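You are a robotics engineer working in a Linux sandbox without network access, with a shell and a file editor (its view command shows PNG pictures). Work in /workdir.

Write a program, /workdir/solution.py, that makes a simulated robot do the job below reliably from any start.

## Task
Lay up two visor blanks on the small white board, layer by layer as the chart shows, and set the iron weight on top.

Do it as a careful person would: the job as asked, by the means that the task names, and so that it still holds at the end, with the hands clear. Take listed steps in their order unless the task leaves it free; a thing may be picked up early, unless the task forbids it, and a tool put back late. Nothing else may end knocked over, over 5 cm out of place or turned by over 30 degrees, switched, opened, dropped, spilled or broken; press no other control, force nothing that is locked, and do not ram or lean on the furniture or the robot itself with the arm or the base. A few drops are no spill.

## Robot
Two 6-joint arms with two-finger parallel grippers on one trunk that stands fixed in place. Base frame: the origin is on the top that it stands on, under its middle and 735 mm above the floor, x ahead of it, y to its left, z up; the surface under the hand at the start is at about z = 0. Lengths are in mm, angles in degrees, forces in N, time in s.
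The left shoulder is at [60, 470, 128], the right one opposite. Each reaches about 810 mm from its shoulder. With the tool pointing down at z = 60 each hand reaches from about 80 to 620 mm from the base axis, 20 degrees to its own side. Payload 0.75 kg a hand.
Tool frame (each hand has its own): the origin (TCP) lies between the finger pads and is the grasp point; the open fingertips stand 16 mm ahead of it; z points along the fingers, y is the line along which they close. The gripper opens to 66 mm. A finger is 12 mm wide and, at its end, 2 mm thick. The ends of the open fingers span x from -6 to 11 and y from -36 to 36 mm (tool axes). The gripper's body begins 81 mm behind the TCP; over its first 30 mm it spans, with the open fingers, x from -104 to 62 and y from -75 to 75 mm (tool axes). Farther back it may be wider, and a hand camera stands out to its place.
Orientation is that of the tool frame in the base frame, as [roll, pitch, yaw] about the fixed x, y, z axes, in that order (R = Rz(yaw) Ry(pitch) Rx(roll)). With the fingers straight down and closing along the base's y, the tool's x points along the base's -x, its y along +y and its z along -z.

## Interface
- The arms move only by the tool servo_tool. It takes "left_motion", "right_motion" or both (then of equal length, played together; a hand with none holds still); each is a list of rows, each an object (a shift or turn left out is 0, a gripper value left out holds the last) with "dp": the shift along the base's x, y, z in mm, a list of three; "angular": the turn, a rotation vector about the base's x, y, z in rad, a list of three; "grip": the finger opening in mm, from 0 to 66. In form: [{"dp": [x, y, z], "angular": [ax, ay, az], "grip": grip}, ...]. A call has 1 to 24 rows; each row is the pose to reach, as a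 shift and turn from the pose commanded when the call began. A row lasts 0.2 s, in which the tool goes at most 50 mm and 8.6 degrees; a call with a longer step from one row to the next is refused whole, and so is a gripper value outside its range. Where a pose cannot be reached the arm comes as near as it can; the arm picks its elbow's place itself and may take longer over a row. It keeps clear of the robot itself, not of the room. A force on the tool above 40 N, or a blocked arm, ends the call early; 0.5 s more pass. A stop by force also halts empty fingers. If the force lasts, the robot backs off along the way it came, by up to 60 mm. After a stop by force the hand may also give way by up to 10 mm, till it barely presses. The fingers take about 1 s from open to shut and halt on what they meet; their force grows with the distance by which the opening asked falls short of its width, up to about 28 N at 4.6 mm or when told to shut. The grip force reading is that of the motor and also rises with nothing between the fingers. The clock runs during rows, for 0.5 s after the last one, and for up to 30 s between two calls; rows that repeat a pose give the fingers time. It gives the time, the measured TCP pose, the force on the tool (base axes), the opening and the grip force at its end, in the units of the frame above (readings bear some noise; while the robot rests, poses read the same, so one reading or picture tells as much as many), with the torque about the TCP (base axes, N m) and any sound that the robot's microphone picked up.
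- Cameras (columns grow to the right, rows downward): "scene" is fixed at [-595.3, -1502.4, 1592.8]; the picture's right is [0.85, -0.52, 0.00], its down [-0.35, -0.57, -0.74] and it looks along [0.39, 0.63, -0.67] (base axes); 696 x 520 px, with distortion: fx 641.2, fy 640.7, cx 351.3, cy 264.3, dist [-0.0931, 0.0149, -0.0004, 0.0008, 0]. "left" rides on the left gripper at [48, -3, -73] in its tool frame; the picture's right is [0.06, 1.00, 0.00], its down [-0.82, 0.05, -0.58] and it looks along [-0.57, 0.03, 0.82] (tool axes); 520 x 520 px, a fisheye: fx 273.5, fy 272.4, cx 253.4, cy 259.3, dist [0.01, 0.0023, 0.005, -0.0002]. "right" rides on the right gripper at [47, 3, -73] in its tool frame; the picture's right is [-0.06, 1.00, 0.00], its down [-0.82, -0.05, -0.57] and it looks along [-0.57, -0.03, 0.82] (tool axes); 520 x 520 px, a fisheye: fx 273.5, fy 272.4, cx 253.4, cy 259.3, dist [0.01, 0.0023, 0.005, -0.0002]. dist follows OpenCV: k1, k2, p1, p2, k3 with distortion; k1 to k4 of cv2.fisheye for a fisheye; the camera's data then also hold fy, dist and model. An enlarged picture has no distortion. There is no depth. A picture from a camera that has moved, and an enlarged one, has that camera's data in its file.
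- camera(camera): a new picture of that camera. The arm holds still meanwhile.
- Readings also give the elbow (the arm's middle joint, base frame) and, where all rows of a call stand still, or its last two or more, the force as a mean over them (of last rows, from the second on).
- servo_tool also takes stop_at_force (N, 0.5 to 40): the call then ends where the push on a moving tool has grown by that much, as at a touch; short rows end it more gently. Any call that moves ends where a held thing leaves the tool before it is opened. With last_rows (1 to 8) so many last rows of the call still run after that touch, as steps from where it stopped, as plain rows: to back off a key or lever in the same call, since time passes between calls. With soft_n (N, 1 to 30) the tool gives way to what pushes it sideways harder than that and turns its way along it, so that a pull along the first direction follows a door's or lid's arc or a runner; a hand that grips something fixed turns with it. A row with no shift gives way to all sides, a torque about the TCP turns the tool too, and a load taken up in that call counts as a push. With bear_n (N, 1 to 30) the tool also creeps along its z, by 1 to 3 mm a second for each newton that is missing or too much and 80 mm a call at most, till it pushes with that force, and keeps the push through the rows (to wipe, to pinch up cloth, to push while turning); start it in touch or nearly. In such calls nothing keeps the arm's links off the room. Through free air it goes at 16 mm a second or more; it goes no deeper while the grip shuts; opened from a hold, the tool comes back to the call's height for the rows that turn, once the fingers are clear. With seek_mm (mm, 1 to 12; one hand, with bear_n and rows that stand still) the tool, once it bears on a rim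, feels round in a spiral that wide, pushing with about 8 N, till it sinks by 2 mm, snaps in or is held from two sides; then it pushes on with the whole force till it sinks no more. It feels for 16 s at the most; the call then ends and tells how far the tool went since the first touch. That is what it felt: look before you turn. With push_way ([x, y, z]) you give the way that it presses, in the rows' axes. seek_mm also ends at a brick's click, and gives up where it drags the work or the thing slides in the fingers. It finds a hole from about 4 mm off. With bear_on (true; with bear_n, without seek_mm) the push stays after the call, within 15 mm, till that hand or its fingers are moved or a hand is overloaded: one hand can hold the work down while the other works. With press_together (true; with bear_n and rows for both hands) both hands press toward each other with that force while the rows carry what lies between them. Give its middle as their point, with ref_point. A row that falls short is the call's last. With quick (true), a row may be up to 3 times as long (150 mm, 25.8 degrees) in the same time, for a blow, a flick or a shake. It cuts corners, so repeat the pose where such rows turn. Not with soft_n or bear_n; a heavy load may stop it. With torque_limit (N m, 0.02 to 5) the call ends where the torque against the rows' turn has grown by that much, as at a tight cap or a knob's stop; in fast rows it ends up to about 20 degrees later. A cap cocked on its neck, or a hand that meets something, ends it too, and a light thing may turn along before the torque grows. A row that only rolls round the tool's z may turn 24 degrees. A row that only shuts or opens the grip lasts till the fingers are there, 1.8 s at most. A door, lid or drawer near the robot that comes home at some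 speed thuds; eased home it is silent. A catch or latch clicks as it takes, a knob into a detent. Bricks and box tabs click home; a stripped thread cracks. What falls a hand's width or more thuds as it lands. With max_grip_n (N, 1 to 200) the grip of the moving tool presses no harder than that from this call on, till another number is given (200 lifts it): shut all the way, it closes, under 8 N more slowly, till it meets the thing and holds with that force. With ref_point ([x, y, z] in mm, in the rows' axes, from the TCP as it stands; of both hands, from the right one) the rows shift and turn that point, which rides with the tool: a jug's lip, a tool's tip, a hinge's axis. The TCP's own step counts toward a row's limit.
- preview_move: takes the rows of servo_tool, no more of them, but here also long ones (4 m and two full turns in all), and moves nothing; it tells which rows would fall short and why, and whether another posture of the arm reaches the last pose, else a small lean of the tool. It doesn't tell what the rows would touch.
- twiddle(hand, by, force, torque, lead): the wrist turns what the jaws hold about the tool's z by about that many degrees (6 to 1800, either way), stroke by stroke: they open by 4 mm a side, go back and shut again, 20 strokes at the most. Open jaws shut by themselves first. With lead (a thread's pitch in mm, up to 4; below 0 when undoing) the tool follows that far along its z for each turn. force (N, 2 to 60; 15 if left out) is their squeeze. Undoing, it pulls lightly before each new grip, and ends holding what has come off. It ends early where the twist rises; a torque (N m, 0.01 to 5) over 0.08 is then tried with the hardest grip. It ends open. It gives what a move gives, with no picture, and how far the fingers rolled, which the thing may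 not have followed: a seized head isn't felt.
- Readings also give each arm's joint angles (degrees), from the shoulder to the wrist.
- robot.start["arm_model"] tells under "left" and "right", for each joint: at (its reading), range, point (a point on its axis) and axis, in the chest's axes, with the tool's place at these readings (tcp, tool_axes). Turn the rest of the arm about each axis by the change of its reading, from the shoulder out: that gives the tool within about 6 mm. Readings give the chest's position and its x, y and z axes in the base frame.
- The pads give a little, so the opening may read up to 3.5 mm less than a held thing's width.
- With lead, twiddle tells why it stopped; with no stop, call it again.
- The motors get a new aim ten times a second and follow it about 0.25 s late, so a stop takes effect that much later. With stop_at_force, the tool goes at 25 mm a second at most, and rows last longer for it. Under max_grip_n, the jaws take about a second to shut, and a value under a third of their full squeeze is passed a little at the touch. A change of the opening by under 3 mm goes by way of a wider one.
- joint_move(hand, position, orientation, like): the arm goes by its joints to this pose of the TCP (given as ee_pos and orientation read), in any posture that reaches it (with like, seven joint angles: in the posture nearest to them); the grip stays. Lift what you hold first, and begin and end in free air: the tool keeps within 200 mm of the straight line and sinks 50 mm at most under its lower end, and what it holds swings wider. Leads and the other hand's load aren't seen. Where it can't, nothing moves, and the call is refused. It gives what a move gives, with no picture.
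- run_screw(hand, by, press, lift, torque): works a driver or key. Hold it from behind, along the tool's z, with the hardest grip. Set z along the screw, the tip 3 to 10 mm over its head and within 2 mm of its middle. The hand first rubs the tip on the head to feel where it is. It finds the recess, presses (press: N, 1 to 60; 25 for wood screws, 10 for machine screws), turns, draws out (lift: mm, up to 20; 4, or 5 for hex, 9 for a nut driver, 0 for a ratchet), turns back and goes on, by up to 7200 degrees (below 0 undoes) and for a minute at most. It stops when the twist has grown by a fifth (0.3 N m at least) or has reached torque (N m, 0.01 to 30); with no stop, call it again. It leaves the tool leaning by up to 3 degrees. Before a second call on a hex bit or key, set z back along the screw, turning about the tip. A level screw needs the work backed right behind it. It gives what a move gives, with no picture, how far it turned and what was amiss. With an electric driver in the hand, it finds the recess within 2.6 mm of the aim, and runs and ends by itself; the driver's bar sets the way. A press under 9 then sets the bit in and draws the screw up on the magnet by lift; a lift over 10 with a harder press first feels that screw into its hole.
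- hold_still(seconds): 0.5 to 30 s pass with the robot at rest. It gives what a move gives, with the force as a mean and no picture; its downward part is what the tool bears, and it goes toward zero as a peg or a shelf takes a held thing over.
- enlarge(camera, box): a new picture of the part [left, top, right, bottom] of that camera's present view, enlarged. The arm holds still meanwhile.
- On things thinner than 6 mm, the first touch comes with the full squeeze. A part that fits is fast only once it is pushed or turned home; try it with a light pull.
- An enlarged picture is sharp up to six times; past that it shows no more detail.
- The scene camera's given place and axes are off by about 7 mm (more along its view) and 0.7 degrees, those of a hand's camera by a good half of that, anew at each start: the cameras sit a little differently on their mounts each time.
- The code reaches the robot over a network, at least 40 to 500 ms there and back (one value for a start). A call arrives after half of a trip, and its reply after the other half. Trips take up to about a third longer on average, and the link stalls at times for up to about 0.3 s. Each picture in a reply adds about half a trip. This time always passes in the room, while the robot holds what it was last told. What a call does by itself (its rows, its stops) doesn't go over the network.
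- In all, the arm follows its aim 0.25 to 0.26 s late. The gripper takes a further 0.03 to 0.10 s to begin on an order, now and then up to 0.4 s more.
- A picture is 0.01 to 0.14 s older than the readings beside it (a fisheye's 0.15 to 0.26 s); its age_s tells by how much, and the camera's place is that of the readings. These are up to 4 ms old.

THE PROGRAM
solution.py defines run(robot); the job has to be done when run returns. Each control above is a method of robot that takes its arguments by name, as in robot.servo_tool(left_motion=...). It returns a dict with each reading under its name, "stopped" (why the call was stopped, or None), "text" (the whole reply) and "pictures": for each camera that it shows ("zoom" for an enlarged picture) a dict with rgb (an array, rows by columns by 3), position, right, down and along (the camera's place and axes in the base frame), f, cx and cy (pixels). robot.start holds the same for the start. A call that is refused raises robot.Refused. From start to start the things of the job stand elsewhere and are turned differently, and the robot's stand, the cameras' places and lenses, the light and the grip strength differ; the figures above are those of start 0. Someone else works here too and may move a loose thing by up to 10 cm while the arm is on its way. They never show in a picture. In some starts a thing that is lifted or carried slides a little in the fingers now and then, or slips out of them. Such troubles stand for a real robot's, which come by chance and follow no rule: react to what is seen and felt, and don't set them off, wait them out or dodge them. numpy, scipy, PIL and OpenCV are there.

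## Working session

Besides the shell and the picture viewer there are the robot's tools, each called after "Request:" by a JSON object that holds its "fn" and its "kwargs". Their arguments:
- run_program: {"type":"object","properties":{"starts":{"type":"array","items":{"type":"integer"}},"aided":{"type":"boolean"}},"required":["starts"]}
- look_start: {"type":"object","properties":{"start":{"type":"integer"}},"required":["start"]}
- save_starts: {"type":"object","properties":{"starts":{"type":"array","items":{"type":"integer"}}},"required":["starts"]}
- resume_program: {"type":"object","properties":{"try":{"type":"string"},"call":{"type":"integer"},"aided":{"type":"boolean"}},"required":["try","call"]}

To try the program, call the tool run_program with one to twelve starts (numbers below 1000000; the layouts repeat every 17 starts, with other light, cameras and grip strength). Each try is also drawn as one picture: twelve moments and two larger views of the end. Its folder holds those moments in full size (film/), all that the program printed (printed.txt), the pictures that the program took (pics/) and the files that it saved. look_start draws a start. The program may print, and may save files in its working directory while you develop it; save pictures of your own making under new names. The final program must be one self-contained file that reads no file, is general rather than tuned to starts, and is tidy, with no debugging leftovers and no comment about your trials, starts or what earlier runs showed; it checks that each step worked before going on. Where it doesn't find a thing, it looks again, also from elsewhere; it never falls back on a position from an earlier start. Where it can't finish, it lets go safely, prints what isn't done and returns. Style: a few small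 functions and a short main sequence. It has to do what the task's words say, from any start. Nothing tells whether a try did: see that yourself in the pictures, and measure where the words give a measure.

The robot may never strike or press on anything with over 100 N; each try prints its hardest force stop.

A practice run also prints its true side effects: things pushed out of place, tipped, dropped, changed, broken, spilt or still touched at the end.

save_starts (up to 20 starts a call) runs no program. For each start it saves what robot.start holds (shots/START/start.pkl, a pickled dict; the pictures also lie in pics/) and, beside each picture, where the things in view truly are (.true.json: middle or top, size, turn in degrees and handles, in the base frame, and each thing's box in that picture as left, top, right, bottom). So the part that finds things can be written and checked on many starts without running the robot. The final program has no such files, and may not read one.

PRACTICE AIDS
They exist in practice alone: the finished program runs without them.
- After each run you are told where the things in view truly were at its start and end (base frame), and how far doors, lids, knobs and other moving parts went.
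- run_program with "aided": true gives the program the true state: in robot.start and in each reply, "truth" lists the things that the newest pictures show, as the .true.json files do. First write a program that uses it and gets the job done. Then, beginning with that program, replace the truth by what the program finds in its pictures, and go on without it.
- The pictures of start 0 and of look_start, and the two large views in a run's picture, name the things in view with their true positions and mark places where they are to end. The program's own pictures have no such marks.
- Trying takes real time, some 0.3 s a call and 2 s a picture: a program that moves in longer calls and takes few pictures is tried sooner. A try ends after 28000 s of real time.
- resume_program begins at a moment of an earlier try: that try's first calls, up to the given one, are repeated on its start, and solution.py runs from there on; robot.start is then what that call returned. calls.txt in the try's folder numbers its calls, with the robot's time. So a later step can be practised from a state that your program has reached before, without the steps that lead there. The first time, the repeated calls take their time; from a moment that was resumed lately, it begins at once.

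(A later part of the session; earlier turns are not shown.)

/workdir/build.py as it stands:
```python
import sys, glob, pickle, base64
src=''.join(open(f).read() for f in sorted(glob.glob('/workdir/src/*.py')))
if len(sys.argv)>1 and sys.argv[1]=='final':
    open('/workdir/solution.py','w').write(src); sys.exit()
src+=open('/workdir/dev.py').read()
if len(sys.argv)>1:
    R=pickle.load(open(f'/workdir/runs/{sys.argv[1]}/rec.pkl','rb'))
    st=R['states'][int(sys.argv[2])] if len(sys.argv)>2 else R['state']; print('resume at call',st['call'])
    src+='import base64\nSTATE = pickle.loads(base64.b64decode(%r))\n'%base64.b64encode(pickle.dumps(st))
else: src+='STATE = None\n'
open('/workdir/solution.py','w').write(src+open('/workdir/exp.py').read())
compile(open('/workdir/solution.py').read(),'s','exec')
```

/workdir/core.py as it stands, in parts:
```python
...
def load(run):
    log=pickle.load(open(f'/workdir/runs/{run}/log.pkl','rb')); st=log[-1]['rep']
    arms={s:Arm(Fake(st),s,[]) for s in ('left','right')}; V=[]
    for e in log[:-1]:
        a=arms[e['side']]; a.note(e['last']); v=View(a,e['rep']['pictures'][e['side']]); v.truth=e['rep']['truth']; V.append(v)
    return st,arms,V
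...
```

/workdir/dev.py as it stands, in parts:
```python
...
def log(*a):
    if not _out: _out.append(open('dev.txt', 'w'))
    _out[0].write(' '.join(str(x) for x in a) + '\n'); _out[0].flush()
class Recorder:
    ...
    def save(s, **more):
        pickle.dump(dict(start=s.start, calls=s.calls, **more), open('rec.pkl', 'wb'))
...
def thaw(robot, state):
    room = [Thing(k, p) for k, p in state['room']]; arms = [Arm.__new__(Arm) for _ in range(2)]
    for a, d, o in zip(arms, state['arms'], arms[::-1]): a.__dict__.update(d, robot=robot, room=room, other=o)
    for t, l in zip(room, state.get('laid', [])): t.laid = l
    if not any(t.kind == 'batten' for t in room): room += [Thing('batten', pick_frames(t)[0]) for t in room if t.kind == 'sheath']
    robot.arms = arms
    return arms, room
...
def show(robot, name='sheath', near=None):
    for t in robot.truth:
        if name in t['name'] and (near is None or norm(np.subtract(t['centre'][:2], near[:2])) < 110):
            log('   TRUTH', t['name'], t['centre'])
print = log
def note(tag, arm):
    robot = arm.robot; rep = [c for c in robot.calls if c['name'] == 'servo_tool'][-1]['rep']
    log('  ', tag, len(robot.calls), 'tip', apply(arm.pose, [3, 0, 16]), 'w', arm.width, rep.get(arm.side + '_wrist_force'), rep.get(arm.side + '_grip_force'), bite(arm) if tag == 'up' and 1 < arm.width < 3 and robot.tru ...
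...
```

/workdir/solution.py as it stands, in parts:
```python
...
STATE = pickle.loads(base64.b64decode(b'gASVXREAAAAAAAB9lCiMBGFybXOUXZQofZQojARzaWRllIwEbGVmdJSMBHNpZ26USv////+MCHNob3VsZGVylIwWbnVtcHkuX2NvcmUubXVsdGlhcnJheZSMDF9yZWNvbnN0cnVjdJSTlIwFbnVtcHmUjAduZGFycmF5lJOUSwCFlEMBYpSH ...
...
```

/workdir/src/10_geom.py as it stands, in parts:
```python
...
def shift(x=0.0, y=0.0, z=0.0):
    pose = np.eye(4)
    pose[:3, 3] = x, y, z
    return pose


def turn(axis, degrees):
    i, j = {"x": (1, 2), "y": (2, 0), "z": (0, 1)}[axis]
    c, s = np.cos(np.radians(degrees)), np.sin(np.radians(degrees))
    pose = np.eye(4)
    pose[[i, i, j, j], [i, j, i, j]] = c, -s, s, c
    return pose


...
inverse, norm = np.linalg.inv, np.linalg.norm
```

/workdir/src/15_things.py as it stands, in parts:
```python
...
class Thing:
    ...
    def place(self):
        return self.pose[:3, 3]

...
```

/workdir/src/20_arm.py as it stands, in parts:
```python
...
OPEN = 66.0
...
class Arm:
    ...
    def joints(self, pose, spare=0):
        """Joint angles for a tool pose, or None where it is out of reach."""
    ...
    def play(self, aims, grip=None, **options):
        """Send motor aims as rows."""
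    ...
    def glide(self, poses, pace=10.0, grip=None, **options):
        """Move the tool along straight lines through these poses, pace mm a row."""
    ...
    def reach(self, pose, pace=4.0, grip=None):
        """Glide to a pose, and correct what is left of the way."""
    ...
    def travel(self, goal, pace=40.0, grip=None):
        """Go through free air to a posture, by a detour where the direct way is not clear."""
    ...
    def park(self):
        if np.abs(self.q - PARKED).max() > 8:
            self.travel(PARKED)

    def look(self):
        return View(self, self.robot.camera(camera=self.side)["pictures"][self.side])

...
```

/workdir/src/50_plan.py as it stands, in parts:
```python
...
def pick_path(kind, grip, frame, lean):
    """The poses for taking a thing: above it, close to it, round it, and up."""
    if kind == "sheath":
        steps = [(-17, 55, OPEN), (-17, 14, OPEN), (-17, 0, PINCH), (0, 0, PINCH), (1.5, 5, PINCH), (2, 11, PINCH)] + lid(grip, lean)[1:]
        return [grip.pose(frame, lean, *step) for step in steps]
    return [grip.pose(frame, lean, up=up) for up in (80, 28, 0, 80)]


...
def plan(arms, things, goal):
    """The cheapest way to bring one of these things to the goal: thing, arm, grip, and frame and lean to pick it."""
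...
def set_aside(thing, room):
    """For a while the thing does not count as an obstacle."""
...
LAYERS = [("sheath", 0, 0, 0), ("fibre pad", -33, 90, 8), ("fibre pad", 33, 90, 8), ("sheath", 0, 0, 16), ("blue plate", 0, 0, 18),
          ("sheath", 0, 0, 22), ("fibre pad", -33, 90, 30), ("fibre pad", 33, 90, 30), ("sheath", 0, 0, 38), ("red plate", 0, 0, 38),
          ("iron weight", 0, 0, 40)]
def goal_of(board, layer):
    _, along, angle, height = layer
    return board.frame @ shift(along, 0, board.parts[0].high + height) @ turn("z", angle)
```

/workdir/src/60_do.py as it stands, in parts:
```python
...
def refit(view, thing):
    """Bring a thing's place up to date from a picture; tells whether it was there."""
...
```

View /workdir/runs/024_start3/film.png

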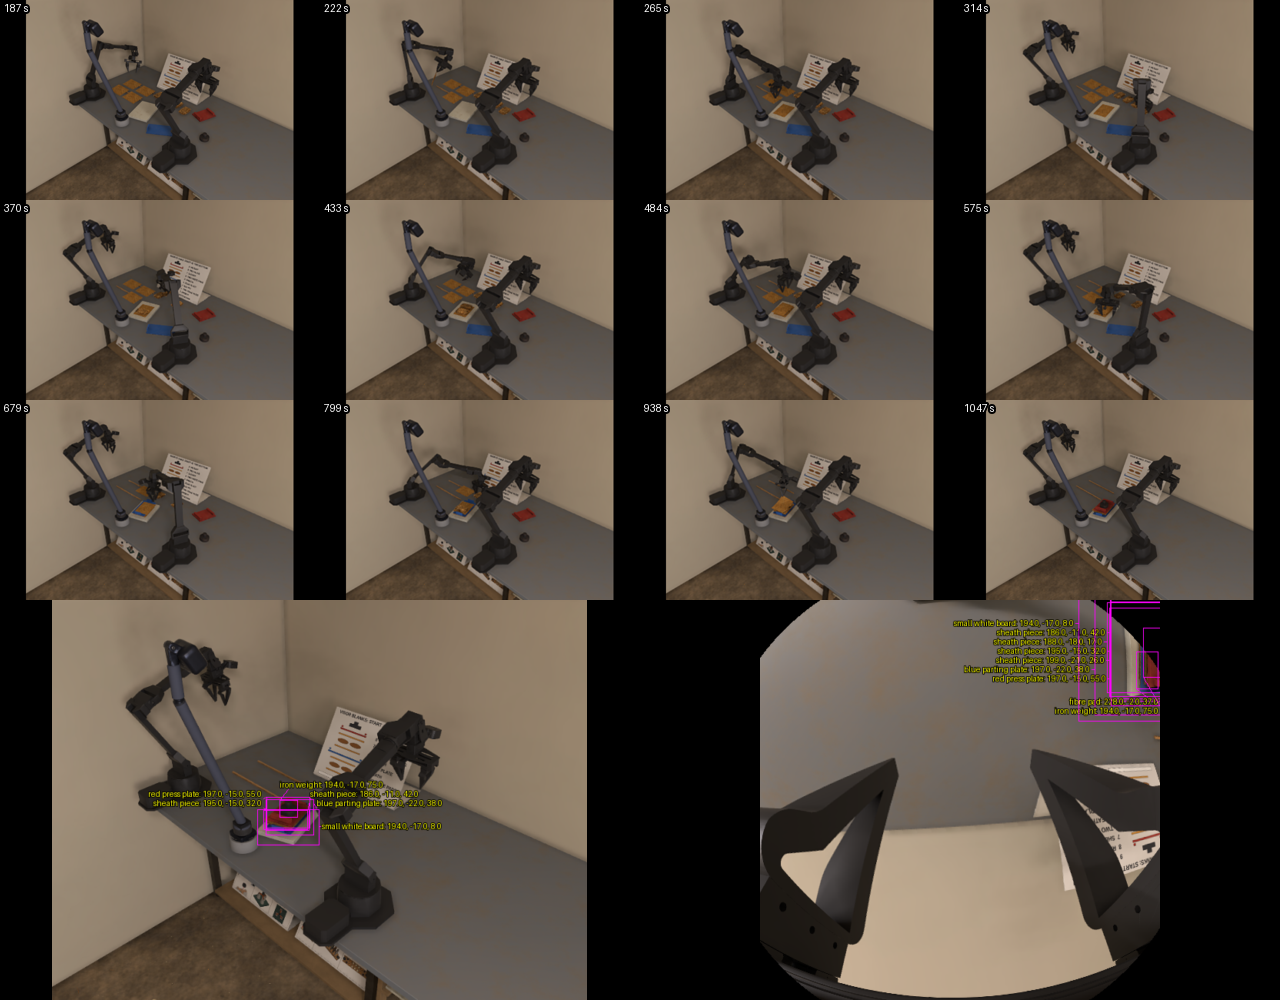

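```bash
cd /workdir; cut -c1-170 runs/024_start3/dev.txt | head -150
```

```text
LAYER 0
0 sheath left [257.6 364.3   5.9] (62, 42, 2) -135 -45 38
   fit 4 sheath 1.00 moved [-0.3  0.9] 0.0 err sheath [ 2.2 -0.7  0.4] 0.1
   under 11 tip [293.  307.6   8.8] w 21.4 [-7.5, 7.2, 3.8] 0.1 
   shut 14 tip [290.2 310.6  20.8] w 1.9 [6.4, -4.4, -3.8] 32.0 
   up 16 tip [244.2 358.7 186.9] w 1.6 [-0.2, -0.1, -5.3] 32.3 [10.  7.  2.] c[232.0, 390.0, 123.0]
   still 22 white board 22 27
   set 24 tip [236.2  39.4  33.7] w 1.6 [-2.5, 3.5, -2.0] 32.4 
   fit 29 sheath 0.96 moved [-3.9  0.4] -4.5 err sheath [ 0.2 -0.1 -0. ] -0.0
   SEEN [-3.9  0.4 -0. ] -4.5 TRUE off goal [-4.   0.5  0. ] yaw -4.5 tilt 0.0
   behind 35 tip [169.7  51.   17. ] w 27.9 [0.6, -1.7, 7.1] 0.6 
   pushed 36 tip [177.4  36.2  16.9] w 27.9 [3.2, -11.6, -1.6] 0.1 
   fit 39 sheath 0.96 moved [1.9 1.8] 1.9 err sheath [-0.2 -0.  -0. ] 0.1
   SEEN [-1.8  1.7 -0. ] -2.6 TRUE off goal [-1.7  1.7  0. ] yaw -2.8 tilt 0.0
   behind 45 tip [218.2 -91.5  17. ] w 28.5 [-4.7, -8.2, 5.5] 1.4 
   pushed 46 tip [214.1 -77.3  16.6] w 27.9 [3.3, 12.4, -1.1] 0.0 
   fit 49 sheath 0.95 moved [-3.4 -2. ] 2.0 err sheath [-0.5 -1.2 -0. ] -0.0
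   SEEN [-5.4 -1.9 -0. ] -0.6 TRUE off goal [-4.5 -0.9  0. ] yaw -0.6 tilt 0.0
LAYER 1
0 fibre pad right [ 406. -224.    0.] (0, 0, 2.5) 0 180 -20
   fit 53 fibre pad 0.83 moved [-0.2  1.4] 6.0 err fibre  [ 0.5 -0.4 -0. ] 1.0
   down 58 tip [ 406.9 -223.4    2.7] w 66.0 [-1.5, -1.2, 2.4] 0.2 
   shut 59 tip [ 407.7 -222.9    3.1] w 12.7 [-2.1, -0.9, 0.6] 2.2 
   up 60 tip [ 403.6 -228.5   80.1] w 12.7 [0.3, -0.6, -6.7] 2.7 
   still 64 white board 18 18
   set 67 tip [160.8 -26.8  25.6] w 12.7 [2.1, 3.4, -3.2] 2.5 
   fit 71 fibre pad 0.86 moved [2.4 8.1] -0.3 err fibre  [8.4 2.4 6. ] -0.2
   SEEN [-2.4 -8.1  0. ] -0.3 TRUE off goal [-2.   0.7 -6. ] yaw -0.1 tilt 0.0
LAYER 2
0 fibre pad right [430. -36.   0.] (0, 0, 2.5) 0 0 20
   fit 75 fibre pad 0.94 moved [ 0.3 -0.3] -3.0 err fibre  [ 0.1 -1.3 -0. ] 2.0
   down 76 tip [430.3 -36.3   3.2] w 66.0 [1.2, 2.0, 4.6] 0.1 
   !! call 77 stopped in row 2 (right hand): the held thing left the tool; the commanded pose is now the measured one t: 363.2
Trying again: stopped in row 2 (right hand): the held thing left the tool; the commanded pose is now the measured one
   fit 82 fibre pad 0.89 moved [-8.6  1.9] 2.2 err fibre  [-0.9 -1.6 -0. ] 1.2
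   SEEN [ -92.4 -177.3  -24. ] 75.1 TRUE off goal [-2.  66.7 -6. ] yaw -0.1 tilt 0.0
0 fibre pad right [421.6 -34.6  -0. ] (0, 0, 2.5) 0 0 20
   fit 86 fibre pad 0.89 moved [0.1 0.2] -1.6 err fibre  [-0.8 -1.4 -0. ] -0.5
   down 89 tip [422.2 -33.6   2.6] w 65.1 [-10.1, -12.8, 5.1] 0.1 
   shut 90 tip [424.4 -32.5   2.7] w 12.7 [-5.2, -4.5, 5.5] 3.7 
   up 91 tip [420.6 -34.4  72.6] w 12.4 [-0.3, -0.7, -5.7] 2.1 
   still 95 white board 20 22
   set 100 tip [223.6  -5.5  26. ] w 12.4 [0.7, 0.9, -1.1] 2.2 
   fit 104 fibre pad 0.64 moved [-0.8  1.4] 0.8 err fibre  [-1.2 -1.4  6. ] 0.1
   SEEN [-0.8  1.4 -0. ] 0.8 TRUE off goal [ 0.2 -0.2 -6. ] yaw 0.7 tilt 0.0
LAYER 3
0 sheath left [395.9 363.8   5.1] (62, 42, 2) -155 -65 38
   fit 109 sheath 0.96 moved [ 0.3 -0.9] -0.1 err sheath [ 2.5 -0.8 -0.3] -0.5
   under 112 tip [433.8 310.3   9.2] w 21.4 [-1.3, 0.4, -3.9] 0.0 
   shut 115 tip [434.4 310.2  21.4] w 1.9 [5.0, -4.2, -3.7] 31.8 
   up 117 tip [406.1 376.3 185.7] w 1.9 [-1.9, 0.4, -6.2] 31.4 [6. 8. 4.] c[381.0, 400.0, 120.0]
   still 123 white board 20 30
   set 127 tip [234.6  40.9  50.2] w 1.9 [-5.6, 5.2, 1.4] 32.3 
   fit 132 sheath 0.77 moved [-10.2   4.1] -5.8 err sheath [ 0.7  0.4 -0.7] -0.0
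   SEEN [-10.2   4.1   0. ] -5.8 TRUE off goal [-11.    4.    0.8] yaw -5.7 tilt 1.0
   behind 140 tip [ 97.6 -47.7  31.1] w 27.6 [1.6, 10.6, -3.2] 0.1 
   pushed 141 tip [112.6 -44.7  32.9] w 27.6 [1.8, 12.6, -1.3] 0.1 
   fit 144 sheath 0.62 moved [0.7 3.9] 2.5 err sheath [-1.4 -0.4 -0.7] -0.9
   SEEN [1.  7.9 0. ] -3.3 TRUE off goal [2.5 7.8 0.8] yaw -2.4 tilt 0.9
   behind 153 tip [167.8  58.2  34.1] w 27.9 [-3.7, 9.6, -1.1] 0.0 
   pushed 154 tip [177.7  34.8  33.5] w 27.9 [4.0, -11.5, -0.5] 0.1 
   fit 157 sheath 0.55 moved [ 3.3 -1.2] 3.4 err sheath [ 0.4 -0.5 -0.7] 0.3
   SEEN [ 4.3 -1.4  0. ] 0.1 TRUE off goal [ 4.1 -0.8  0.8] yaw -0.2 tilt 1.0
   TRUTH fibre pad [224.0, -5.0, 25.0]
   TRUTH fibre pad [163.0, -28.0, 25.0]
   behind 166 tip [219.  -93.3  32.1] w 27.6 [2.6, 5.8, 1.0] 0.1 
   pushed 167 tip [215.4 -79.7  31.7] w 27.6 [3.4, 11.4, -0.6] 0.1 
   fit 170 sheath 0.75 moved [-0.7  0.5] -0.5 err sheath [-1.1 -0.6 -1. ] -0.1
   SEEN [3.6 0.5 0. ] -0.4 TRUE off goal [4.8 0.7 1. ] yaw -0.3 tilt 0.7
   TRUTH fibre pad [224.0, -4.0, 25.0]
   TRUTH fibre pad [163.0, -28.0, 25.0]
LAYER 4
0 blue plate right [ 129.7 -252.7    0. ] (90, 0, 6.0) 90 270 0
   fit 174 blue plate 0.86 moved [ 0.8 -0.2] -0.1 err blue p [-0.6  0.1  0. ] -0.6
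   down 175 tip [  78.3 -178.     6. ] w 30.1 [1.4, 2.5, 5.2] 0.0 
   shut 176 tip [  78.3 -178.6    5.1] w 5.0 [0.3, 1.3, 9.7] 31.6 
   up 177 tip [  78.2 -173.5   86. ] w 5.0 [0.5, 0.7, -7.3] 31.8 
   still 181 white board 27 27
   set 184 tip [277.3  13.3  39.5] w 5.0 [-7.9, -14.3, -1.4] 32.4 
   fit 189 blue plate 0.82 moved [ 0.8 -0.5] -0.2 err blue p [-0.4 -0.9 -0. ] -0.2
   SEEN [ 0.8 -0.5 -0. ] -0.2 TRUE off goal [1.5 0.2 0. ] yaw 0.0 tilt 0.0
LAYER 5
0 sheath left [257.2 195.1   5.5] (0, 43, 2) -105 -15 38
   fit 193 sheath 0.98 moved [-1.1  0.7] -0.2 err sheath [ 0.7 -1.2 -0. ] -0.5
   under 198 tip [290.3 195.2   9. ] w 21.4 [8.0, -9.0, -0.8] 0.1 
   shut 201 tip [290.3 194.2  21. ] w 1.6 [-0.6, 1.2, -5.0] 32.6 
   up 202 tip [246.7 208.1 140. ] w 1.6 [-1.0, 1.7, -6.1] 32.5 [11.  9.  8.] c[223.0, 201.0, 106.0]
   still 207 white board 21 25
   set 208 tip [178.9  20.   55.3] w 1.6 [0.7, -1.3, 4.4] 31.9 
   fit 213 sheath 0.96 moved [ -1.1 -13.2] -0.7 err sheath [ 0.4 -0.5 -0.5] -0.0
   SEEN [ -1.1 -13.2  -0. ] -0.7 TRUE off goal [ -1.4 -12.5   0.5] yaw -0.7 tilt 0.4
   behind 218 tip [219.3 -95.4  38.1] w 27.9 [-0.2, 1.8, 3.9] 0.0 
   pushed 219 tip [214.7 -76.9  39.3] w 27.9 [3.0, 11.2, -1.9] 0.0 
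   fit 222 sheath 0.98 moved [-1.6  0.8] 0.4 err sheath [-1.1 -0.8 -0.3] -0.4
   SEEN [-2.7  0.8 -0. ] -0.3 TRUE off goal [-1.4  1.2  0.3] yaw 0.1 tilt 0.4
   behind 229 tip [169.5  50.5  37.4] w 27.9 [-3.7, -12.9, -0.9] 0.1 
   pushed 230 tip [174.5  34.4  41.9] w 27.9 [-2.8, -15.0, -0.9] 0.0 
   fit 233 sheath 1.00 moved [-0.3 -0.5] 0.4 err sheath [-1.1 -1.2 -0. ] 0.2
   SEEN [-3.  -0.5 -0. ] 0.1 TRUE off goal [-1.6  0.4  0. ] yaw -0.1 tilt 1.8
   TRUTH fibre pad [164.0, -29.0, 24.0]
   behind 237 tip [219.  -93.5  38.9] w 27.9 [-0.4, 3.3, 5.0] 0.1 
   pushed 238 tip [214.  -77.3  38.8] w 27.9 [3.2, 12.0, -2.9] 0.1 
   fit 241 sheath 1.00 moved [ 0.3 -0.1] 0.4 err sheath [-1.1 -0.7 -0.5] -0.1
   SEEN [-2.7 -0.1 -0. ] 0.4 TRUE off goal [-1.5  0.2  0.5] yaw 0.5 tilt 2.4
   TRUTH fibre pad [164.0, -29.0, 24.0]
LAYER 6
0 fibre pad right [ 430. -128.    0.] (0, 0, 2.5) 0 180 -20
   fit 245 fibre pad 0.92 moved [ 0.6 -2.8] -5.6 err fibre  [ 0.4 -0.7 -0. ] -0.6
   down 247 tip [ 429.8 -131.1    2.8] w 66.0 [-8.2, -8.6, 0.9] 0.2 
   shut 248 tip [ 430.9 -132.4    1.9] w 11.8 [-5.4, -6.4, 1.5] 3.0 
   up 249 tip [ 431.4 -129.5   78.9] w 14.3 [0.9, -0.1, 0.0] 0.7 
   still 253 white board 24 30
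   set 256 tip [160.9 -26.   48.3] w 12.7 [-2.9, -6.8, -1.5] 2.2 
   fit 260 fibre pad 0.86 moved [1.7 6.2] -0.4 err fibre  [ 7.4 -1.6  5.5] -0.3
   SEEN [-1.7 -6.2  0. ] -0.4 TRUE off goal [ 2.3  0.3 -5.5] yaw -0.1 tilt 2.2
LAYER 7
0 fibre pad left [430.  60.   0.] (0, 0, 0.5) 0 0 0
   fit 264 fibre pad 0.92 moved [-0.3 -1.1] -4.3 err fibre  [-0.2 -1.1 -0. ] 0.7
   down 265 tip [428.9  58.8  -0.4] w 65.4 [6.1, -8.3, 12.3] 0.0 
   shut 266 tip [428.9  58.7   0.1] w 12.7 [2.6, -2.3, 7.9] 5.5 
   !! call 267 stopped in row 4 (left hand): the held thing left the tool; the commanded pose is now the measured one t: 804.3
Trying again: stopped in row 4 (left hand): the held thing left the tool; the commanded pose is now the measured one
   fit 272 fibre pad 0.86 moved [-1.8  0.6] 0.1 err fibre  [-1.  -1.2 -0. ] 1.5
   SEEN [  -5.7 -214.1  -46. ] 71.8 TRUE off goal [ 2.3 66.3 -5.5] yaw -0.1 tilt 2.2
0 fibre pad left [428.2  59.3  -0. ] (0, 0, 0.5) 0 0 0
   fit 276 fibre pad 0.94 moved [ 2.9 -0.1] -5.9 err fibre  [ 1.9 -1.2 -0. ] -4.3
   down 278 tip [430.4  58.9  -0.3] w 66.0 [-1.4, -1.5, 6.0] 0.2 
   shut 279 tip [433.9  60.4   0.1] w 11.8 [0.2, 0.1, 5.7] 3.5 
   up 280 tip [429.3  56.   79.5] w 11.2 [8.8, -10.4, -1.0] 2.3 
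   still 283 white board 38 43
   set 288 tip [225.6  -4.5  46. ] w 12.4 [0.7, -5.1, 3.4] 1.8 
   fit 292 fibre pad 0.69 moved [-6.1  3.5] -0.0 err fibre  [0.3 4.9 6.2] -3.0
   SEEN [ 6.1 -3.5  0. ] -0.0 TRUE off goal [ 1.6 -1.6 -6.2] yaw 3.0 tilt 2.0
LAYER 8
   behind 297 tip [394.4 104.9   0.5] w 27.9 [2.2, -2.5, 8.1] 0.1 
   pushed 299 tip [394.7 276.7   5.1] w 27.9 [-8.0, 5.3, 0.4] 0.0 
   fit 302 sheath 0.96 moved [0.5 1.5] 2.3 err sheath [ 1.9 -0.7 -1. ] -0.1
   SEEN [315.9 293.2 -49.2] 73.3 TRUE off goal [ -0.5   0.7 -16. ] yaw 0.4 tilt 1.8
0 sheath left [396.  364.3   4.8] (62, 42, 2) -155 -65 38
   fit 307 sheath 1.00 moved [0.6 0.9] 0.0 err sheath [ 1.  -0.2 -1.1] -0.1
   under 313 tip [435.6 312.7   8.4] w 22.3 [11.4, -9.0, -1.8] 0.2 
   shut 316 tip [434.3 315.   20.1] w 1.6 [0.7, 0.7, -4.0] 31.8 
   up 318 tip [404.6 375.5 183.7] w 1.6 [-1.2, 1.6, -6.0] 31.9 [10. 12.  4.] c[378.0, 397.0, 121.0]
   still 324 white board 25 28
   set 325 tip [234.2  40.3  71.6] w 1.6 [1.3, -0.2, 2.3] 32.1 
   fit 330 sheath 0.75 moved [-5.2  5.9] -4.4 err sheath [ 2.3  0.2 -1.5] 1.4
   SEEN [-5.2  5.9  0. ] -4.4 TRUE off goal [-7.5  6.5  1.5] yaw -5.7 tilt 0.6
LAYER 9
0 red plate right [ 462.4 -357.8    0. ] (58, 0, 11.0) 90 270 0
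   fit 335 red plate 0.86 moved [-0.1 -0.3] 0.2 err red pl [-0.4 -1.5 -0. ] 0.3
```

```bash
cd /workdir; ls runs; grep -A6 "fibre pad" runs/021_start1/dev.txt | cut -c1-160 | head -60
```

```text
002_start4
003_start2
004_start2
005_start8
006_start11
006_start5
006_start8
007_start4
008_start0
008_start2
009_start0
009_start2
010_start2
011_start3
011_start6
012_start3
013_start3
014_start3
015_start3
016_start3
017_start3
018_start3
019_start3
020_start3
021_start1
021_start12
021_start4
021_start8
022_start3
023_start3
024_start3
1 fibre pad right [430. -76.   0.] (0, 0, 4.0) 0 0 20
   fit 102 fibre pad 0.92 moved [-0.8 -1.1] 4.2 err fibre  [ 0.4  5.  -0. ] -0.8
   down 107 tip [432.  -73.5   3.9] w 65.9 [1.7, 0.7, -4.9] 0.1 
   shut 108 tip [431.9 -71.7   8.3] w 15.1 [2.4, 2.4, -3.5] 1.6 
   up 109 tip [430.6 -77.7  77.8] w 11.5 [-0.1, 0.6, -5.2] 2.1 
   low 118 tip [240.6  15.4  40.2] w 11.5 [-0.8, -2.7, -5.2] 1.9 
   still 118 white board 20 20
   set 119 tip [238.5  14.   24.2] w 11.5 [1.4, 2.6, 5.0] 2.1 
   fit 123 fibre pad 0.69 moved [-7.3 -3.4] 4.8 err fibre  [5.8 8.3 0. ] -5.0
   SEEN [-7.3 -3.4  0. ] 4.8 TRUE off goal [-1.4  4.9  0. ] yaw 9.9 tilt 0.0
2 fibre pad left [430.  20.   0.] (0, 0, 4.0) 0 0 20
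   fit 127 fibre pad 0.86 moved [1.4 2.1] 3.9 err fibre  [-1.9  3.1 -0. ] -1.1
   down 128 tip [428.   17.3   4.8] w 65.9 [-7.8, 12.8, 1.2] 0.0 
   shut 129 tip [428.7  14.1   4.3] w 14.9 [-0.4, -0.6, 1.5] 2.3 
   up 130 tip [424.6  19.7  77.7] w 14.9 [-1.3, 1.2, -6.2] 1.7 
   low 136 tip [240.   81.5  35.9] w 14.9 [0.2, 2.2, 0.4] 1.8 
   still 136 white board 20 20
   set 137 tip [239.1  82.4  22.8] w 14.9 [0.0, -2.0, 4.5] 1.8 
   fit 141 fibre pad 0.67 moved [5.6 9.4] 2.4 err fibre  [2.8 8.3 0. ] 2.2
   SEEN [-5.6 -9.4  0. ] 2.4 TRUE off goal [-2.6 -1.1  0. ] yaw 0.2 tilt 0.0
3 sheath left [387.9 416.4   8.1] (-62, 42.0, 2) -45 45 38
   fit 145 sheath 0.96 moved [ 1.  -1.8] -0.0 err sheath [-4.7  2.5  2.9] 0.8
   under 154 tip [424.3 473.5  10. ] w 20.8 [5.6, 5.4, 18.8] 0.2 
   shut 157 tip [420.3 467.2  15.9] w 1.7 [-4.9, -0.3, -2.5] 33.0 
   up 159 tip [375.  421.6 180.3] w 1.7 [0.1, -0.3, -5.0] 33.0 [15. 10.  6.] c[377.0, 392.0, 120.0]
--
6 fibre pad right [ 406. -172.    0.] (0, 0, 4.0) 0 0 20
   fit 222 fibre pad 0.81 moved [ 1.5 -2. ] 5.8 err fibre  [-0.8  5.1 -0. ] 0.8
   down 225 tip [ 404.5 -169.7    4.5] w 65.9 [-5.8, -6.6, 0.9] 0.1 
   shut 226 tip [ 406.2 -170.7    3.9] w 14.9 [-2.8, -3.8, 0.6] 1.8 
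   up 227 tip [ 402.  -168.9   84.1] w 14.9 [0.6, 0.4, -5.1] 1.6 
   low 233 tip [240.2  13.9  56.1] w 14.9 [-6.3, -10.9, -2.8] 1.8 
   still 233 white board 21 26
   set 234 tip [240.4  13.   42.2] w 14.9 [0.8, 2.3, 4.1] 2.3 
   fit 238 fibre pad 0.58 moved [4.7 5.6] -3.7 err fibre  [-2.6  3.2 -1.5] -0.9
   SEEN [ 4.7  5.6 -0. ] -3.7 TRUE off goal [2.1 8.8 1.5] yaw -2.8 tilt 0.7
7 fibre pad left [430. 112.   0.] (0, 0, 3.0) 0 180 -10
   fit 242 fibre pad 0.94 moved [-2.5  1. ] -2.8 err fibre  [-2.5  3.  -0. ] -2.8
   down 245 tip [428.  113.    3.2] w 65.7 [-5.9, 5.0, -0.1] 0.0 
   shut 246 tip [429.1 113.4   4.7] w 13.0 [-4.6, 6.1, 0.4] 2.2 
   up 247 tip [425.  112.7  76.8] w 13.0 [0.2, 0.4, -6.1] 2.2 
   low 256 tip [239.2  80.8  56.8] w 13.0 [2.0, -3.7, 3.0] 1.5 
   still 256 white board 40 46
   set 257 tip [239.5  82.3  41.1] w 13.0 [0.8, -1.4, 5.4] 1.7 
   fit 261 fibre pad 0.50 moved [-1.8  3.1] -13.2 err fibre  [-2.4  1.4 -1.5] -10.4
   SEEN [ 1.8 -3.1 -0. ] -13.2 TRUE off goal [-0.6 -1.7  1.5] yaw -2.8 tilt 0.7
8 sheath left [249.5 414.5   7.5] (-62, 42.0, 2) -45 45 38
   fit 265 sheath 0.94 moved [ 0.8 -0.1] -0.7 err sheath [-5.   0.6  2. ] 0.4
   under 275 tip [285.8 469.6   9.3] w 21.0 [4.7, -7.2, 16.0] 0.1 
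   shut 278 tip [283.6 470.6  18.7] w 2.1 [1.7, 0.6, -5.1] 18.4 
   up 280 tip [234.2 421.  182.8] w 1.9 [1.2, 0.0, -6.6] 18.6 [16. 11.  5.] c[237.0, 392.0, 115.0]
```

```bash
cd /workdir; python3 - <<'E'
import pickle,glob,numpy as np
for f in sorted(glob.glob('runs/*/rec.pkl')):
    R=pickle.load(open(f,'rb'))
    for i,c in enumerate(R['calls']):
        kw=c['kw']
        if c['name']=='servo_tool' and 'max_grip_n' in kw:
            s='left' if 'left_motion' in kw else 'right'; r=c['rep']
            print(f.split('/')[1],i+1,s,len(kw[s+'_motion']),kw[s+'_motion'][-1].get('grip'),kw['max_grip_n'],'->',r[s+'_grip_width'],r[s+'_grip_force'],r[s+'_ee_pos'][2],r['stopped'])
E
grep -h "" runs/024_start3/printed.txt | tail -5; python3 - <<'E'
import json
for t in json.load(open('/workdir/shots/3/pics/000_scene.true.json'))['things']:
    if 'pad' in t['name']: print(t); break
E
```

```text
018_start3 12 left 8 0.0 200 -> 1.9 23.7 33.6 None
018_start3 13 left 8 0.0 200 -> 1.9 24.1 35.1 None
018_start3 42 right 8 0.0 2.5 -> 13.9 1.9 19.8 None
018_start3 51 right 6 64.0 200 -> 64.2 0.1 40.6 None
019_start3 11 right 8 0.0 2.5 -> 14.3 1.5 18.7 None
019_start3 23 right 6 64.0 200 -> 63.5 0.1 42.8 None
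019_start3 34 right 8 0.0 2.5 -> 14.9 2.0 40.4 None
019_start3 45 right 6 64.0 200 -> 63.9 0.0 42.2 None
019_start3 57 right 8 0.0 2.5 -> 14.9 1.4 23.1 None
019_start3 66 right 6 64.0 200 -> 63.9 0.2 40.6 None
019_start3 82 right 8 0.0 2.5 -> 0.0 20.7 52.5 None
019_start3 83 right 4 22.0 200 -> 22.0 0.1 52.8 None
019_start3 92 right 8 0.0 2.5 -> 0.0 24.0 47.6 None
019_start3 93 right 4 22.0 200 -> 22.0 0.0 47.3 None
019_start3 103 right 8 0.0 2.5 -> 7.8 3.0 45.9 None
019_start3 105 right 4 22.0 200 -> 22.0 0.0 94.0 None
020_start3 11 right 8 0.0 2.5 -> 15.5 1.7 20.7 None
020_start3 20 right 6 64.0 200 -> 63.5 0.1 41.2 None
020_start3 30 right 8 0.0 2.5 -> 14.6 1.8 20.8 None
020_start3 42 right 6 64.0 200 -> 63.5 0.1 40.6 None
020_start3 61 left 11 0.0 200 -> 1.6 32.3 30.2 None
020_start3 62 left 8 0.0 200 -> 1.6 31.8 31.0 None
020_start3 70 left 4 22.0 200 -> 22.3 0.1 192.6 None
021_start1 86 left 10 0.0 200 -> 1.5 32.4 12.1 None
021_start1 87 left 8 0.0 200 -> 1.5 33.1 12.5 None
021_start1 108 right 8 0.0 2.5 -> 15.1 1.6 26.7 None
021_start1 120 right 6 64.0 200 -> 64.3 0.1 32.9 None
021_start1 129 left 8 0.0 2.5 -> 14.9 2.3 22.8 None
021_start1 138 left 6 64.0 200 -> 63.4 0.0 39.2 None
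021_start1 156 left 10 0.0 200 -> 1.7 32.9 17.7 None
021_start1 157 left 8 0.0 200 -> 1.7 33.0 18.4 None
021_start1 180 right 8 0.0 200 -> 5.0 32.9 20.5 None
021_start1 188 right 6 30.0 200 -> 30.0 0.0 56.5 None
021_start1 205 left 10 0.0 200 -> 1.7 33.0 21.5 None
021_start1 206 left 8 0.0 200 -> 1.7 33.6 21.9 None
021_start1 226 right 8 0.0 2.5 -> 14.9 1.8 22.8 None
021_start1 235 right 6 64.0 200 -> 63.8 0.1 51.9 None
021_start1 246 left 8 0.0 2.5 -> 13.0 2.2 21.3 None
021_start1 258 left 6 64.0 200 -> 63.8 0.0 51.7 None
021_start1 277 left 13 0.0 200 -> 2.1 18.5 22.4 None
021_start1 278 left 8 0.0 200 -> 2.1 18.4 22.7 None
021_start1 299 right 8 0.0 200 -> 13.2 33.2 25.1 None
021_start1 310 right 6 36.0 200 -> 36.1 0.1 79.8 None
021_start1 319 right 8 0.0 200 -> 21.6 32.8 39.4 None
021_start1 328 right 6 56.0 200 -> 55.6 0.0 115.6 None
021_start12 85 left 10 0.0 200 -> 2.4 33.4 23.2 None
021_start12 86 left 8 0.0 200 -> 2.0 33.3 25.0 None
021_start12 106 left 8 0.0 2.5 -> 12.9 2.3 20.9 None
021_start12 117 left 6 64.0 200 -> 63.9 0.0 38.4 None
021_start12 126 right 8 0.0 2.5 -> 11.2 3.2 20.4 None
021_start12 133 right 6 64.0 200 -> 63.6 0.1 37.9 None
021_start12 153 left 10 0.0 200 -> 1.7 33.1 18.3 None
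021_start12 154 left 8 0.0 200 -> 1.7 32.8 18.7 None
021_start12 171 right 8 0.0 200 -> 5.1 33.6 21.1 None
021_start12 183 right 6 30.0 200 -> 30.3 0.0 54.2 None
021_start12 201 left 10 0.0 200 -> 1.7 33.3 22.3 None
021_start12 202 left 8 0.0 200 -> 1.7 32.6 22.4 None
021_start12 228 right 8 0.0 2.5 -> 15.0 1.4 22.9 None
021_start12 239 right 6 64.0 200 -> 63.9 0.0 63.1 None
021_start12 248 left 8 0.0 2.5 -> 63.2 2.0 19.2 None
021_start12 255 left 6 64.0 200 -> 63.9 0.1 58.3 None
021_start4 145 left 6 0.0 200 -> 2.1 13.7 32.3 None
021_start4 146 left 8 0.0 200 -> 2.1 12.3 32.8 None
021_start4 170 left 8 0.0 2.5 -> 13.9 1.7 20.8 None
021_start4 178 left 6 64.0 200 -> 63.8 0.0 38.1 None
021_start4 187 right 8 0.0 2.5 -> 18.9 2.2 22.0 None
021_start4 198 right 6 64.0 200 -> 64.0 0.1 34.2 None
021_start4 212 left 11 0.0 200 -> 1.9 30.7 30.3 None
021_start4 213 left 8 0.0 200 -> 1.9 31.0 31.1 None
021_start4 238 left 8 0.0 200 -> 5.0 32.0 24.7 None
021_start4 250 left 6 30.0 200 -> 30.0 0.0 58.0 None
021_start4 262 left 7 0.0 200 -> 1.9 16.5 31.1 None
021_start4 263 left 8 0.0 200 -> 1.9 16.3 31.6 None
021_start4 290 left 8 0.0 2.5 -> 13.4 2.2 16.9 None
021_start4 299 left 6 64.0 200 -> 64.0 0.0 57.1 None
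021_start4 312 left 8 0.0 2.5 -> 11.8 2.6 25.5 None
021_start4 324 left 6 64.0 200 -> 64.5 0.0 58.6 None
021_start4 335 left 7 0.0 200 -> 2.1 16.8 31.0 None
021_start4 336 left 8 0.0 200 -> 2.1 17.3 31.8 None
021_start4 358 right 8 0.0 200 -> 13.2 32.0 23.6 None
021_start4 434 right 6 36.0 200 -> 36.1 0.0 66.8 None
021_start4 446 left 8 0.0 200 -> 13.2 32.6 84.3 None
021_start4 457 left 6 36.0 200 -> 36.1 0.0 82.1 None
021_start4 467 left 4 65.9 200 -> 65.9 0.1 70.7 None
021_start4 512 right 4 65.9 200 -> 65.9 0.0 99.6 None
021_start4 520 right 4 65.9 200 -> 65.9 0.0 99.0 None
021_start4 528 right 4 65.9 200 -> 65.9 0.0 99.8 None
021_start4 536 right 4 65.9 200 -> 65.9 0.0 99.2 None
021_start4 544 right 4 65.9 200 -> 65.9 0.0 100.2 None
021_start8 79 left 7 0.0 200 -> 1.9 28.3 36.0 None
021_start8 80 left 8 0.0 200 -> 1.9 28.2 36.5 None
021_start8 102 left 8 0.0 2.5 -> 12.2 1.9 26.6 None
021_start8 106 left 4 22.0 200 -> 21.8 0.0 82.3 None
021_start8 121 left 8 0.0 2.5 -> 11.5 2.7 19.5 None
021_start8 130 left 6 64.0 200 -> 64.4 0.1 45.1 None
{'name': 'fibre pad', 'centre': [430.0, 60.0, 7.0], 'corners': [[391.0, 81.0, 3.0], [391.0, 39.0, 3.0], [469.0, 39.0, 3.0], [469.0, 81.0, 3.0]], 'top_z': 16.0, 'box': [330, 239, 364, 258]}
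```

```bash
cd /workdir; grep -H '!!' runs/0{18,19,20,21,22,23,24}*/dev.txt | cut -c1-190; tail -22 runs/024_start3/dev.txt | cut -c1-150; cat exp.py
```

```text
runs/019_start3/dev.txt:   !! call 104 stopped in row 8 (right hand): the held thing left the tool; the commanded pose is now the measured one t: 524.1
runs/021_start1/dev.txt:   !! call 327 stopped in row 2 (right hand): the force on the tool changed by as much as was asked; the commanded pose now lies on the row's line, as far along as th
runs/021_start4/dev.txt:   !! call 511 None t: 1133.3
runs/021_start4/dev.txt:   !! call 519 None t: 1150.1
runs/021_start4/dev.txt:   !! call 527 None t: 1166.7
runs/021_start4/dev.txt:   !! call 535 None t: 1183.4
runs/021_start4/dev.txt:   !! call 543 None t: 1199.9
runs/021_start8/dev.txt:   !! call 105 stopped in row 22 (left hand): the held thing left the tool; the commanded pose is now the measured one t: 252.2
runs/022_start3/dev.txt:   !! call 38 stopped in row 6 (right hand): the force on the tool passed its limit at 40 N (the readings are from after the stop); the commanded pose is now the meas
runs/023_start3/dev.txt:   !! call 26 stopped in row 11 (right hand): the force on the tool changed by as much as was asked; the commanded pose now lies on the row's line, as far along as th
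runs/023_start3/dev.txt:   !! call 35 stopped in row 11 (left hand): the force on the tool changed by as much as was asked; the commanded pose now lies on the row's line, as far along as the
runs/024_start3/dev.txt:   !! call 77 stopped in row 2 (right hand): the held thing left the tool; the commanded pose is now the measured one t: 363.2
runs/024_start3/dev.txt:   !! call 267 stopped in row 4 (left hand): the held thing left the tool; the commanded pose is now the measured one t: 804.3
   fit 330 sheath 0.75 moved [-5.2  5.9] -4.4 err sheath [ 2.3  0.2 -1.5] 1.4
   SEEN [-5.2  5.9  0. ] -4.4 TRUE off goal [-7.5  6.5  1.5] yaw -5.7 tilt 0.6
LAYER 9
0 red plate right [ 462.4 -357.8    0. ] (58, 0, 11.0) 90 270 0
   fit 335 red plate 0.86 moved [-0.1 -0.3] 0.2 err red pl [-0.4 -1.5 -0. ] 0.3
   down 337 tip [ 516.9 -375.    11.7] w 35.6 [-11.2, -2.1, 0.6] 0.1 
   shut 338 tip [ 517.2 -374.6   11.4] w 13.3 [-4.7, -0.2, 3.5] 31.9 
   up 339 tip [ 520.4 -375.7   85.2] w 13.3 [0.5, -0.3, -7.0] 31.9 
   still 342 white board 38 47
   set 346 tip [247.4   2.6  65.8] w 13.3 [-3.9, -6.6, 1.1] 31.7 
   fit 351 red plate 0.85 moved [ 3.9 -2.5] 0.0 err red pl [ 0.3 -2.8  1. ] -0.0
   SEEN [ 3.9 -2.5  0. ] 0.0 TRUE off goal [ 4.6  0.2 -1. ] yaw 0.0 tilt 0.0
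LAYER 10
0 iron weight right [ 262. -508.    0.] (0, 0, 24.0) 0 0 0
   fit 355 iron weight 0.96 moved [-3.5 -2.4] 0.1 err iron w [-0.5 -2.4 -0. ] 70.1
   down 358 tip [ 259.1 -510.8   23.4] w 55.5 [1.5, -0.4, -5.2] 0.1 
   shut 359 tip [ 259.4 -511.1   23.8] w 21.4 [0.5, 1.5, -1.6] 32.5 
   up 360 tip [ 260.  -511.2  100.8] w 21.4 [1.1, -1.0, -11.6] 32.7 
   still 364 white board 40 44
   set 368 tip [193.4 -15.9  80.4] w 21.7 [-3.6, -6.1, -2.5] 31.8 
   fit 372 iron weight 0.88 moved [-0.2 -2.5] 1.5 err iron w [-0.7 -1.1  6. ] 68.5
   SEEN [-0.2 -2.5 -0. ] 1.5 TRUE off goal [ 0.8 -1.7 -6. ] yaw -67.0 tilt 0.0
def run(robot):
    robot = Recorder(robot); states = []
    try:
        arms, room = thaw(robot, STATE); L, R = arms
        board = [t for t in room if t.kind == 'white board'][0]
        for index in range(len(LAYERS)):
            log('LAYER', index); states.append(freeze(arms, room, call=STATE['call'] + len(robot.calls), index=index))
            lay(arms, board, LAYERS[index])
            if index in (0, 3, 5):
                sheet = [t for t in room if t.kind == 'sheath' and t.laid][-1]; goal = goal_of(board, LAYERS[index])
                for g in (goal @ shift(0, -12), goal):
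                    for a in arms: a.park()
                    a = push(arms, sheet, g); find(a, sheet); note_goal(a, sheet, g); show(robot, 'pad', near=board.place)
        for a in arms: a.park()
    except Exception:
        log(traceback.format_exc())
    robot.save(states=states)
```

```bash
cd /workdir; timeout 570 python3 t9.py 2>&1 | cut -c1-330
```

```text
0 [214. -32.] -119 s:L48(0,0 x-62 k55 /45) f:R42/20 f:R43/10 s:L40(1,0 x-62 k55 /38) b:R18/0 s:L53(0,1 x-62 k45 /38) f:R50/-20 f:L51/10 s:L54(1,1 x62 k-65 /38) r:R7/0 i:R2/0 6s
1 [241.  46.] -90 s:L46(0,0 x0 k0 /45) f:R42/20 f:R43/-10 s:L36(1,0 x-62 k45 /45) b:R18/0 s:L42(0,1 x0 k0 /45) f:L43/20 f:L51/-10 s:L41(1,1 x-62 k45 /38) r:R7/0 i:R5/10 7s
2 [275.  40.] -90 s:L47(0,0 x-62 k45 /45) f:L42/20 f:R43/10 s:L38(0,1 x-62 k45 /38) b:R18/0 s:L46(1,1 x-62 k45 /38) f:R48/10 f:L54/0 s:L39(1,0 x-62 k65 /45) r:R7/0 i:R5/10 6s
3 [193. -16.] -161 s:L59(0,1 x62 k-45 /38) f:R42/20 f:R43/10 s:L59(1,1 x62 k-65 /38) b:R18/0 s:L61(0,0 x0 k-15 /38) f:R43/20 f:L51/10 SLIDE s:L50(1,1 x62 k-65 /38) r:R7/0 i:R0/0 7s
4 [246. 180.] 178 s:L37(0,0 x0 k0 /45) f:L42/20 f:L43/10 s:L27(0,1 x0 k0 /45) b:L18/0 s:L36(1,1 x0 k0 /38) f:R46/-40 f:L50/10 s:L38(1,0 x-62 k55 /45) r:R22/-40 i:R25/-40 6s
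5 [227.  31.] -164 s:L58(0,1 x62 k-45 /38) f:R42/20 f:R43/10 s:L50(0,0 x0 k-15 /38) b:R19/0 s:L59(1,1 x0 k-15 /38) f:L46/-10 f:L51/-10 SLIDE s:L52(1,1 x62 k-65 /38) r:R7/0 i:R5/10 7s
6 [183.  57.] -92 s:L38(0,0 x0 k0 /45) f:L42/20 f:R43/10 s:L30(0,1 x0 k0 /45) b:R18/0 s:L45(1,1 x0 k0 /38) f:L52/0 f:R44/10 SLIDE s:L41(1,1 x-62 k45 /38) r:R7/0 i:R0/0 6s
7 [248.  35.] 107 s:L37(0,0 x0 k0 /45) f:R42/20 f:R43/10 s:L26(0,1 x0 k0 /45) b:R18/0 s:L41(1,1 x0 k0 /38) f:L43/20 f:L51/-10 SLIDE s:L41(1,1 x0 k0 /38) r:R7/0 i:R0/0 6s
8 [245.  98.] -92 s:L38(0,0 x0 k0 /45) f:L42/-20 f:R43/-10 s:L30(0,1 x0 k0 /45) b:R18/0 s:L38(1,1 x0 k0 /38) f:L47/30 f:L51/10 s:L33(1,0 x-62 k55 /45) r:R7/0 i:R10/20 6s
9 [211. -22.] 57 s:L49(0,0 x-62 k55 /45) f:R42/20 f:R43/-10 s:L40(1,0 x-62 k55 /38) b:R18/0 s:L54(0,1 x62 k-65 /38) f:L43/20 f:L50/-10 s:L46(1,1 x62 k-65 /38) r:R7/0 i:R4/0 7s
10 [289.  52.] -84 s:L47(0,0 x-62 k45 /45) f:L42/-20 f:R43/-10 s:L38(0,1 x-62 k45 /38) b:R18/0 s:L46(1,1 x-62 k45 /38) f:R44/30 f:L51/10 SLIDE s:L41(1,1 x-62 k45 /38) r:R7/0 i:R5/10 6s
11 [230.  36.] -101 s:L47(0,0 x-62 k45 /45) f:L42/-20 f:R43/10 s:L36(1,0 x-62 k45 /45) b:R18/0 s:L43(0,1 x-62 k45 /38) f:R44/30 f:L49/-10 s:L41(1,1 x-62 k45 /38) r:R7/0 i:R0/0 6s
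12 [251.  58.] -88 s:L43(0,0 x0 k0 /45) f:L42/-20 f:R43/10 s:L37(0,1 x0 k0 /45) b:R18/0 s:L46(1,1 x-62 k45 /38) f:R44/30 f:L49/10 s:L38(1,0 x-62 k55 /45) r:R7/0 i:R5/10 6s
13 [188. -51.] 62 s:L48(0,0 x-62 k55 /45) f:R42/-20 f:R43/10 s:L40(1,0 x-62 k55 /38) b:R18/0 s:L49(0,1 x-62 k45 /38) f:R43/-20 f:L53/-10 s:L56(1,1 x-62 k45 /38) r:R7/0 i:R0/0 6s
14 [242.  53.] -81 s:L38(0,0 x0 k0 /45) f:L42/-20 f:R43/10 s:L30(0,1 x0 k0 /45) b:R18/0 s:L40(1,1 x0 k0 /38) f:R43/-20 f:L49/10 SLIDE s:L41(1,1 x0 k0 /38) r:R7/0 i:R5/10 6s
15 [198.  12.] 28 s:L58(0,1 x62 k-45 /38) f:L42/20 f:R43/10 s:L44(0,0 x0 k0 /45) b:R18/0 s:L52(1,1 x0 k0 /38) f:R43/-20 f:L51/10 SLIDE s:L48(1,1 x0 k0 /38) r:R7/0 i:R2/0 6s
16 [283.  34.] -84 s:L47(0,0 x-62 k45 /45) f:L42/-20 f:R43/10 s:L38(0,1 x-62 k45 /38) b:R18/0 s:L46(1,1 x-62 k45 /38) f:R43/20 f:L50/10 SLIDE s:L41(1,1 x-62 k45 /38) r:R7/0 i:R5/10 6s
```

```bash
cd /workdir; cat > exp.py <<'E'
def closeA(arm):
    arm.play([arm.aim] * 5, np.linspace(arm.width, 24, 5)); arm.grip(0, 6, max_grip_n=4)
def closeB(arm): arm.grip(0, 8, max_grip_n=6)
def closeC(arm): arm.grip(0, 8, max_grip_n=200)
def closeD(arm): arm.play([arm.aim] * 8, np.r_[np.linspace(arm.width, 7, 6), 7, 7], max_grip_n=200)
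def run(robot):
    robot = Recorder(robot)
    try:
        arms, room = thaw(robot, STATE); L, R = arms
        pads = sorted([t for t in room if t.kind == 'fibre pad'], key=lambda t: t.place[1])
        board = [t for t in room if t.kind == 'white board'][0]
        for rep in range(3):
          for close, pad in zip((closeA, closeB, closeC, closeD), pads[rep:] + pads[:rep]):
            for a in arms: a.park()
            thing, arm, grip, frame, lean = plan(arms, [pad], goal_of(board, LAYERS[1]))
            log(close.__name__, arm.side, lean, pad.place)
            with set_aside(pad, room):
              try:
                above, near = pick_path(pad.kind, grip, frame, lean)[:2]
                arm.travel(arm.joints(above), grip=OPEN); arm.glide([near])
                frame = inverse(pad.pose) @ frame; refit(arm.look(), pad); frame = pad.pose @ frame
                down, up = pick_path(pad.kind, grip, frame, lean)[2:]
                arm.reach(down); note('down', arm); close(arm); note('shut', arm)
                arm.glide([up], 8); note('up', arm); v = arm.look(); show(robot, 'pad', pad.place)
                arm.glide([up @ turn('z', 30), up @ turn('x', 15), up], 25); note('swung', arm)
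                arm.reach(shift(z=2) @ down); arm.grip(OPEN, 6, max_grip_n=200); arm.glide([up]); refit(arm.look(), pad)
                for t in robot.truth:
                    if 'pad' in t['name'] and norm(np.subtract(t['centre'][:2], pad.place[:2])) < 40: log('   ', t['corners'], t['top_z'])
              except Trouble as e:
                log('TROUBLE', e); arm.grip(OPEN, 6, max_grip_n=200); arm.glide([up]); refit(arm.look(), pad)
    except Exception:
        log(traceback.format_exc())
    robot.save()
E
python3 build.py 011_start3
```

```text
resume at call 74
```

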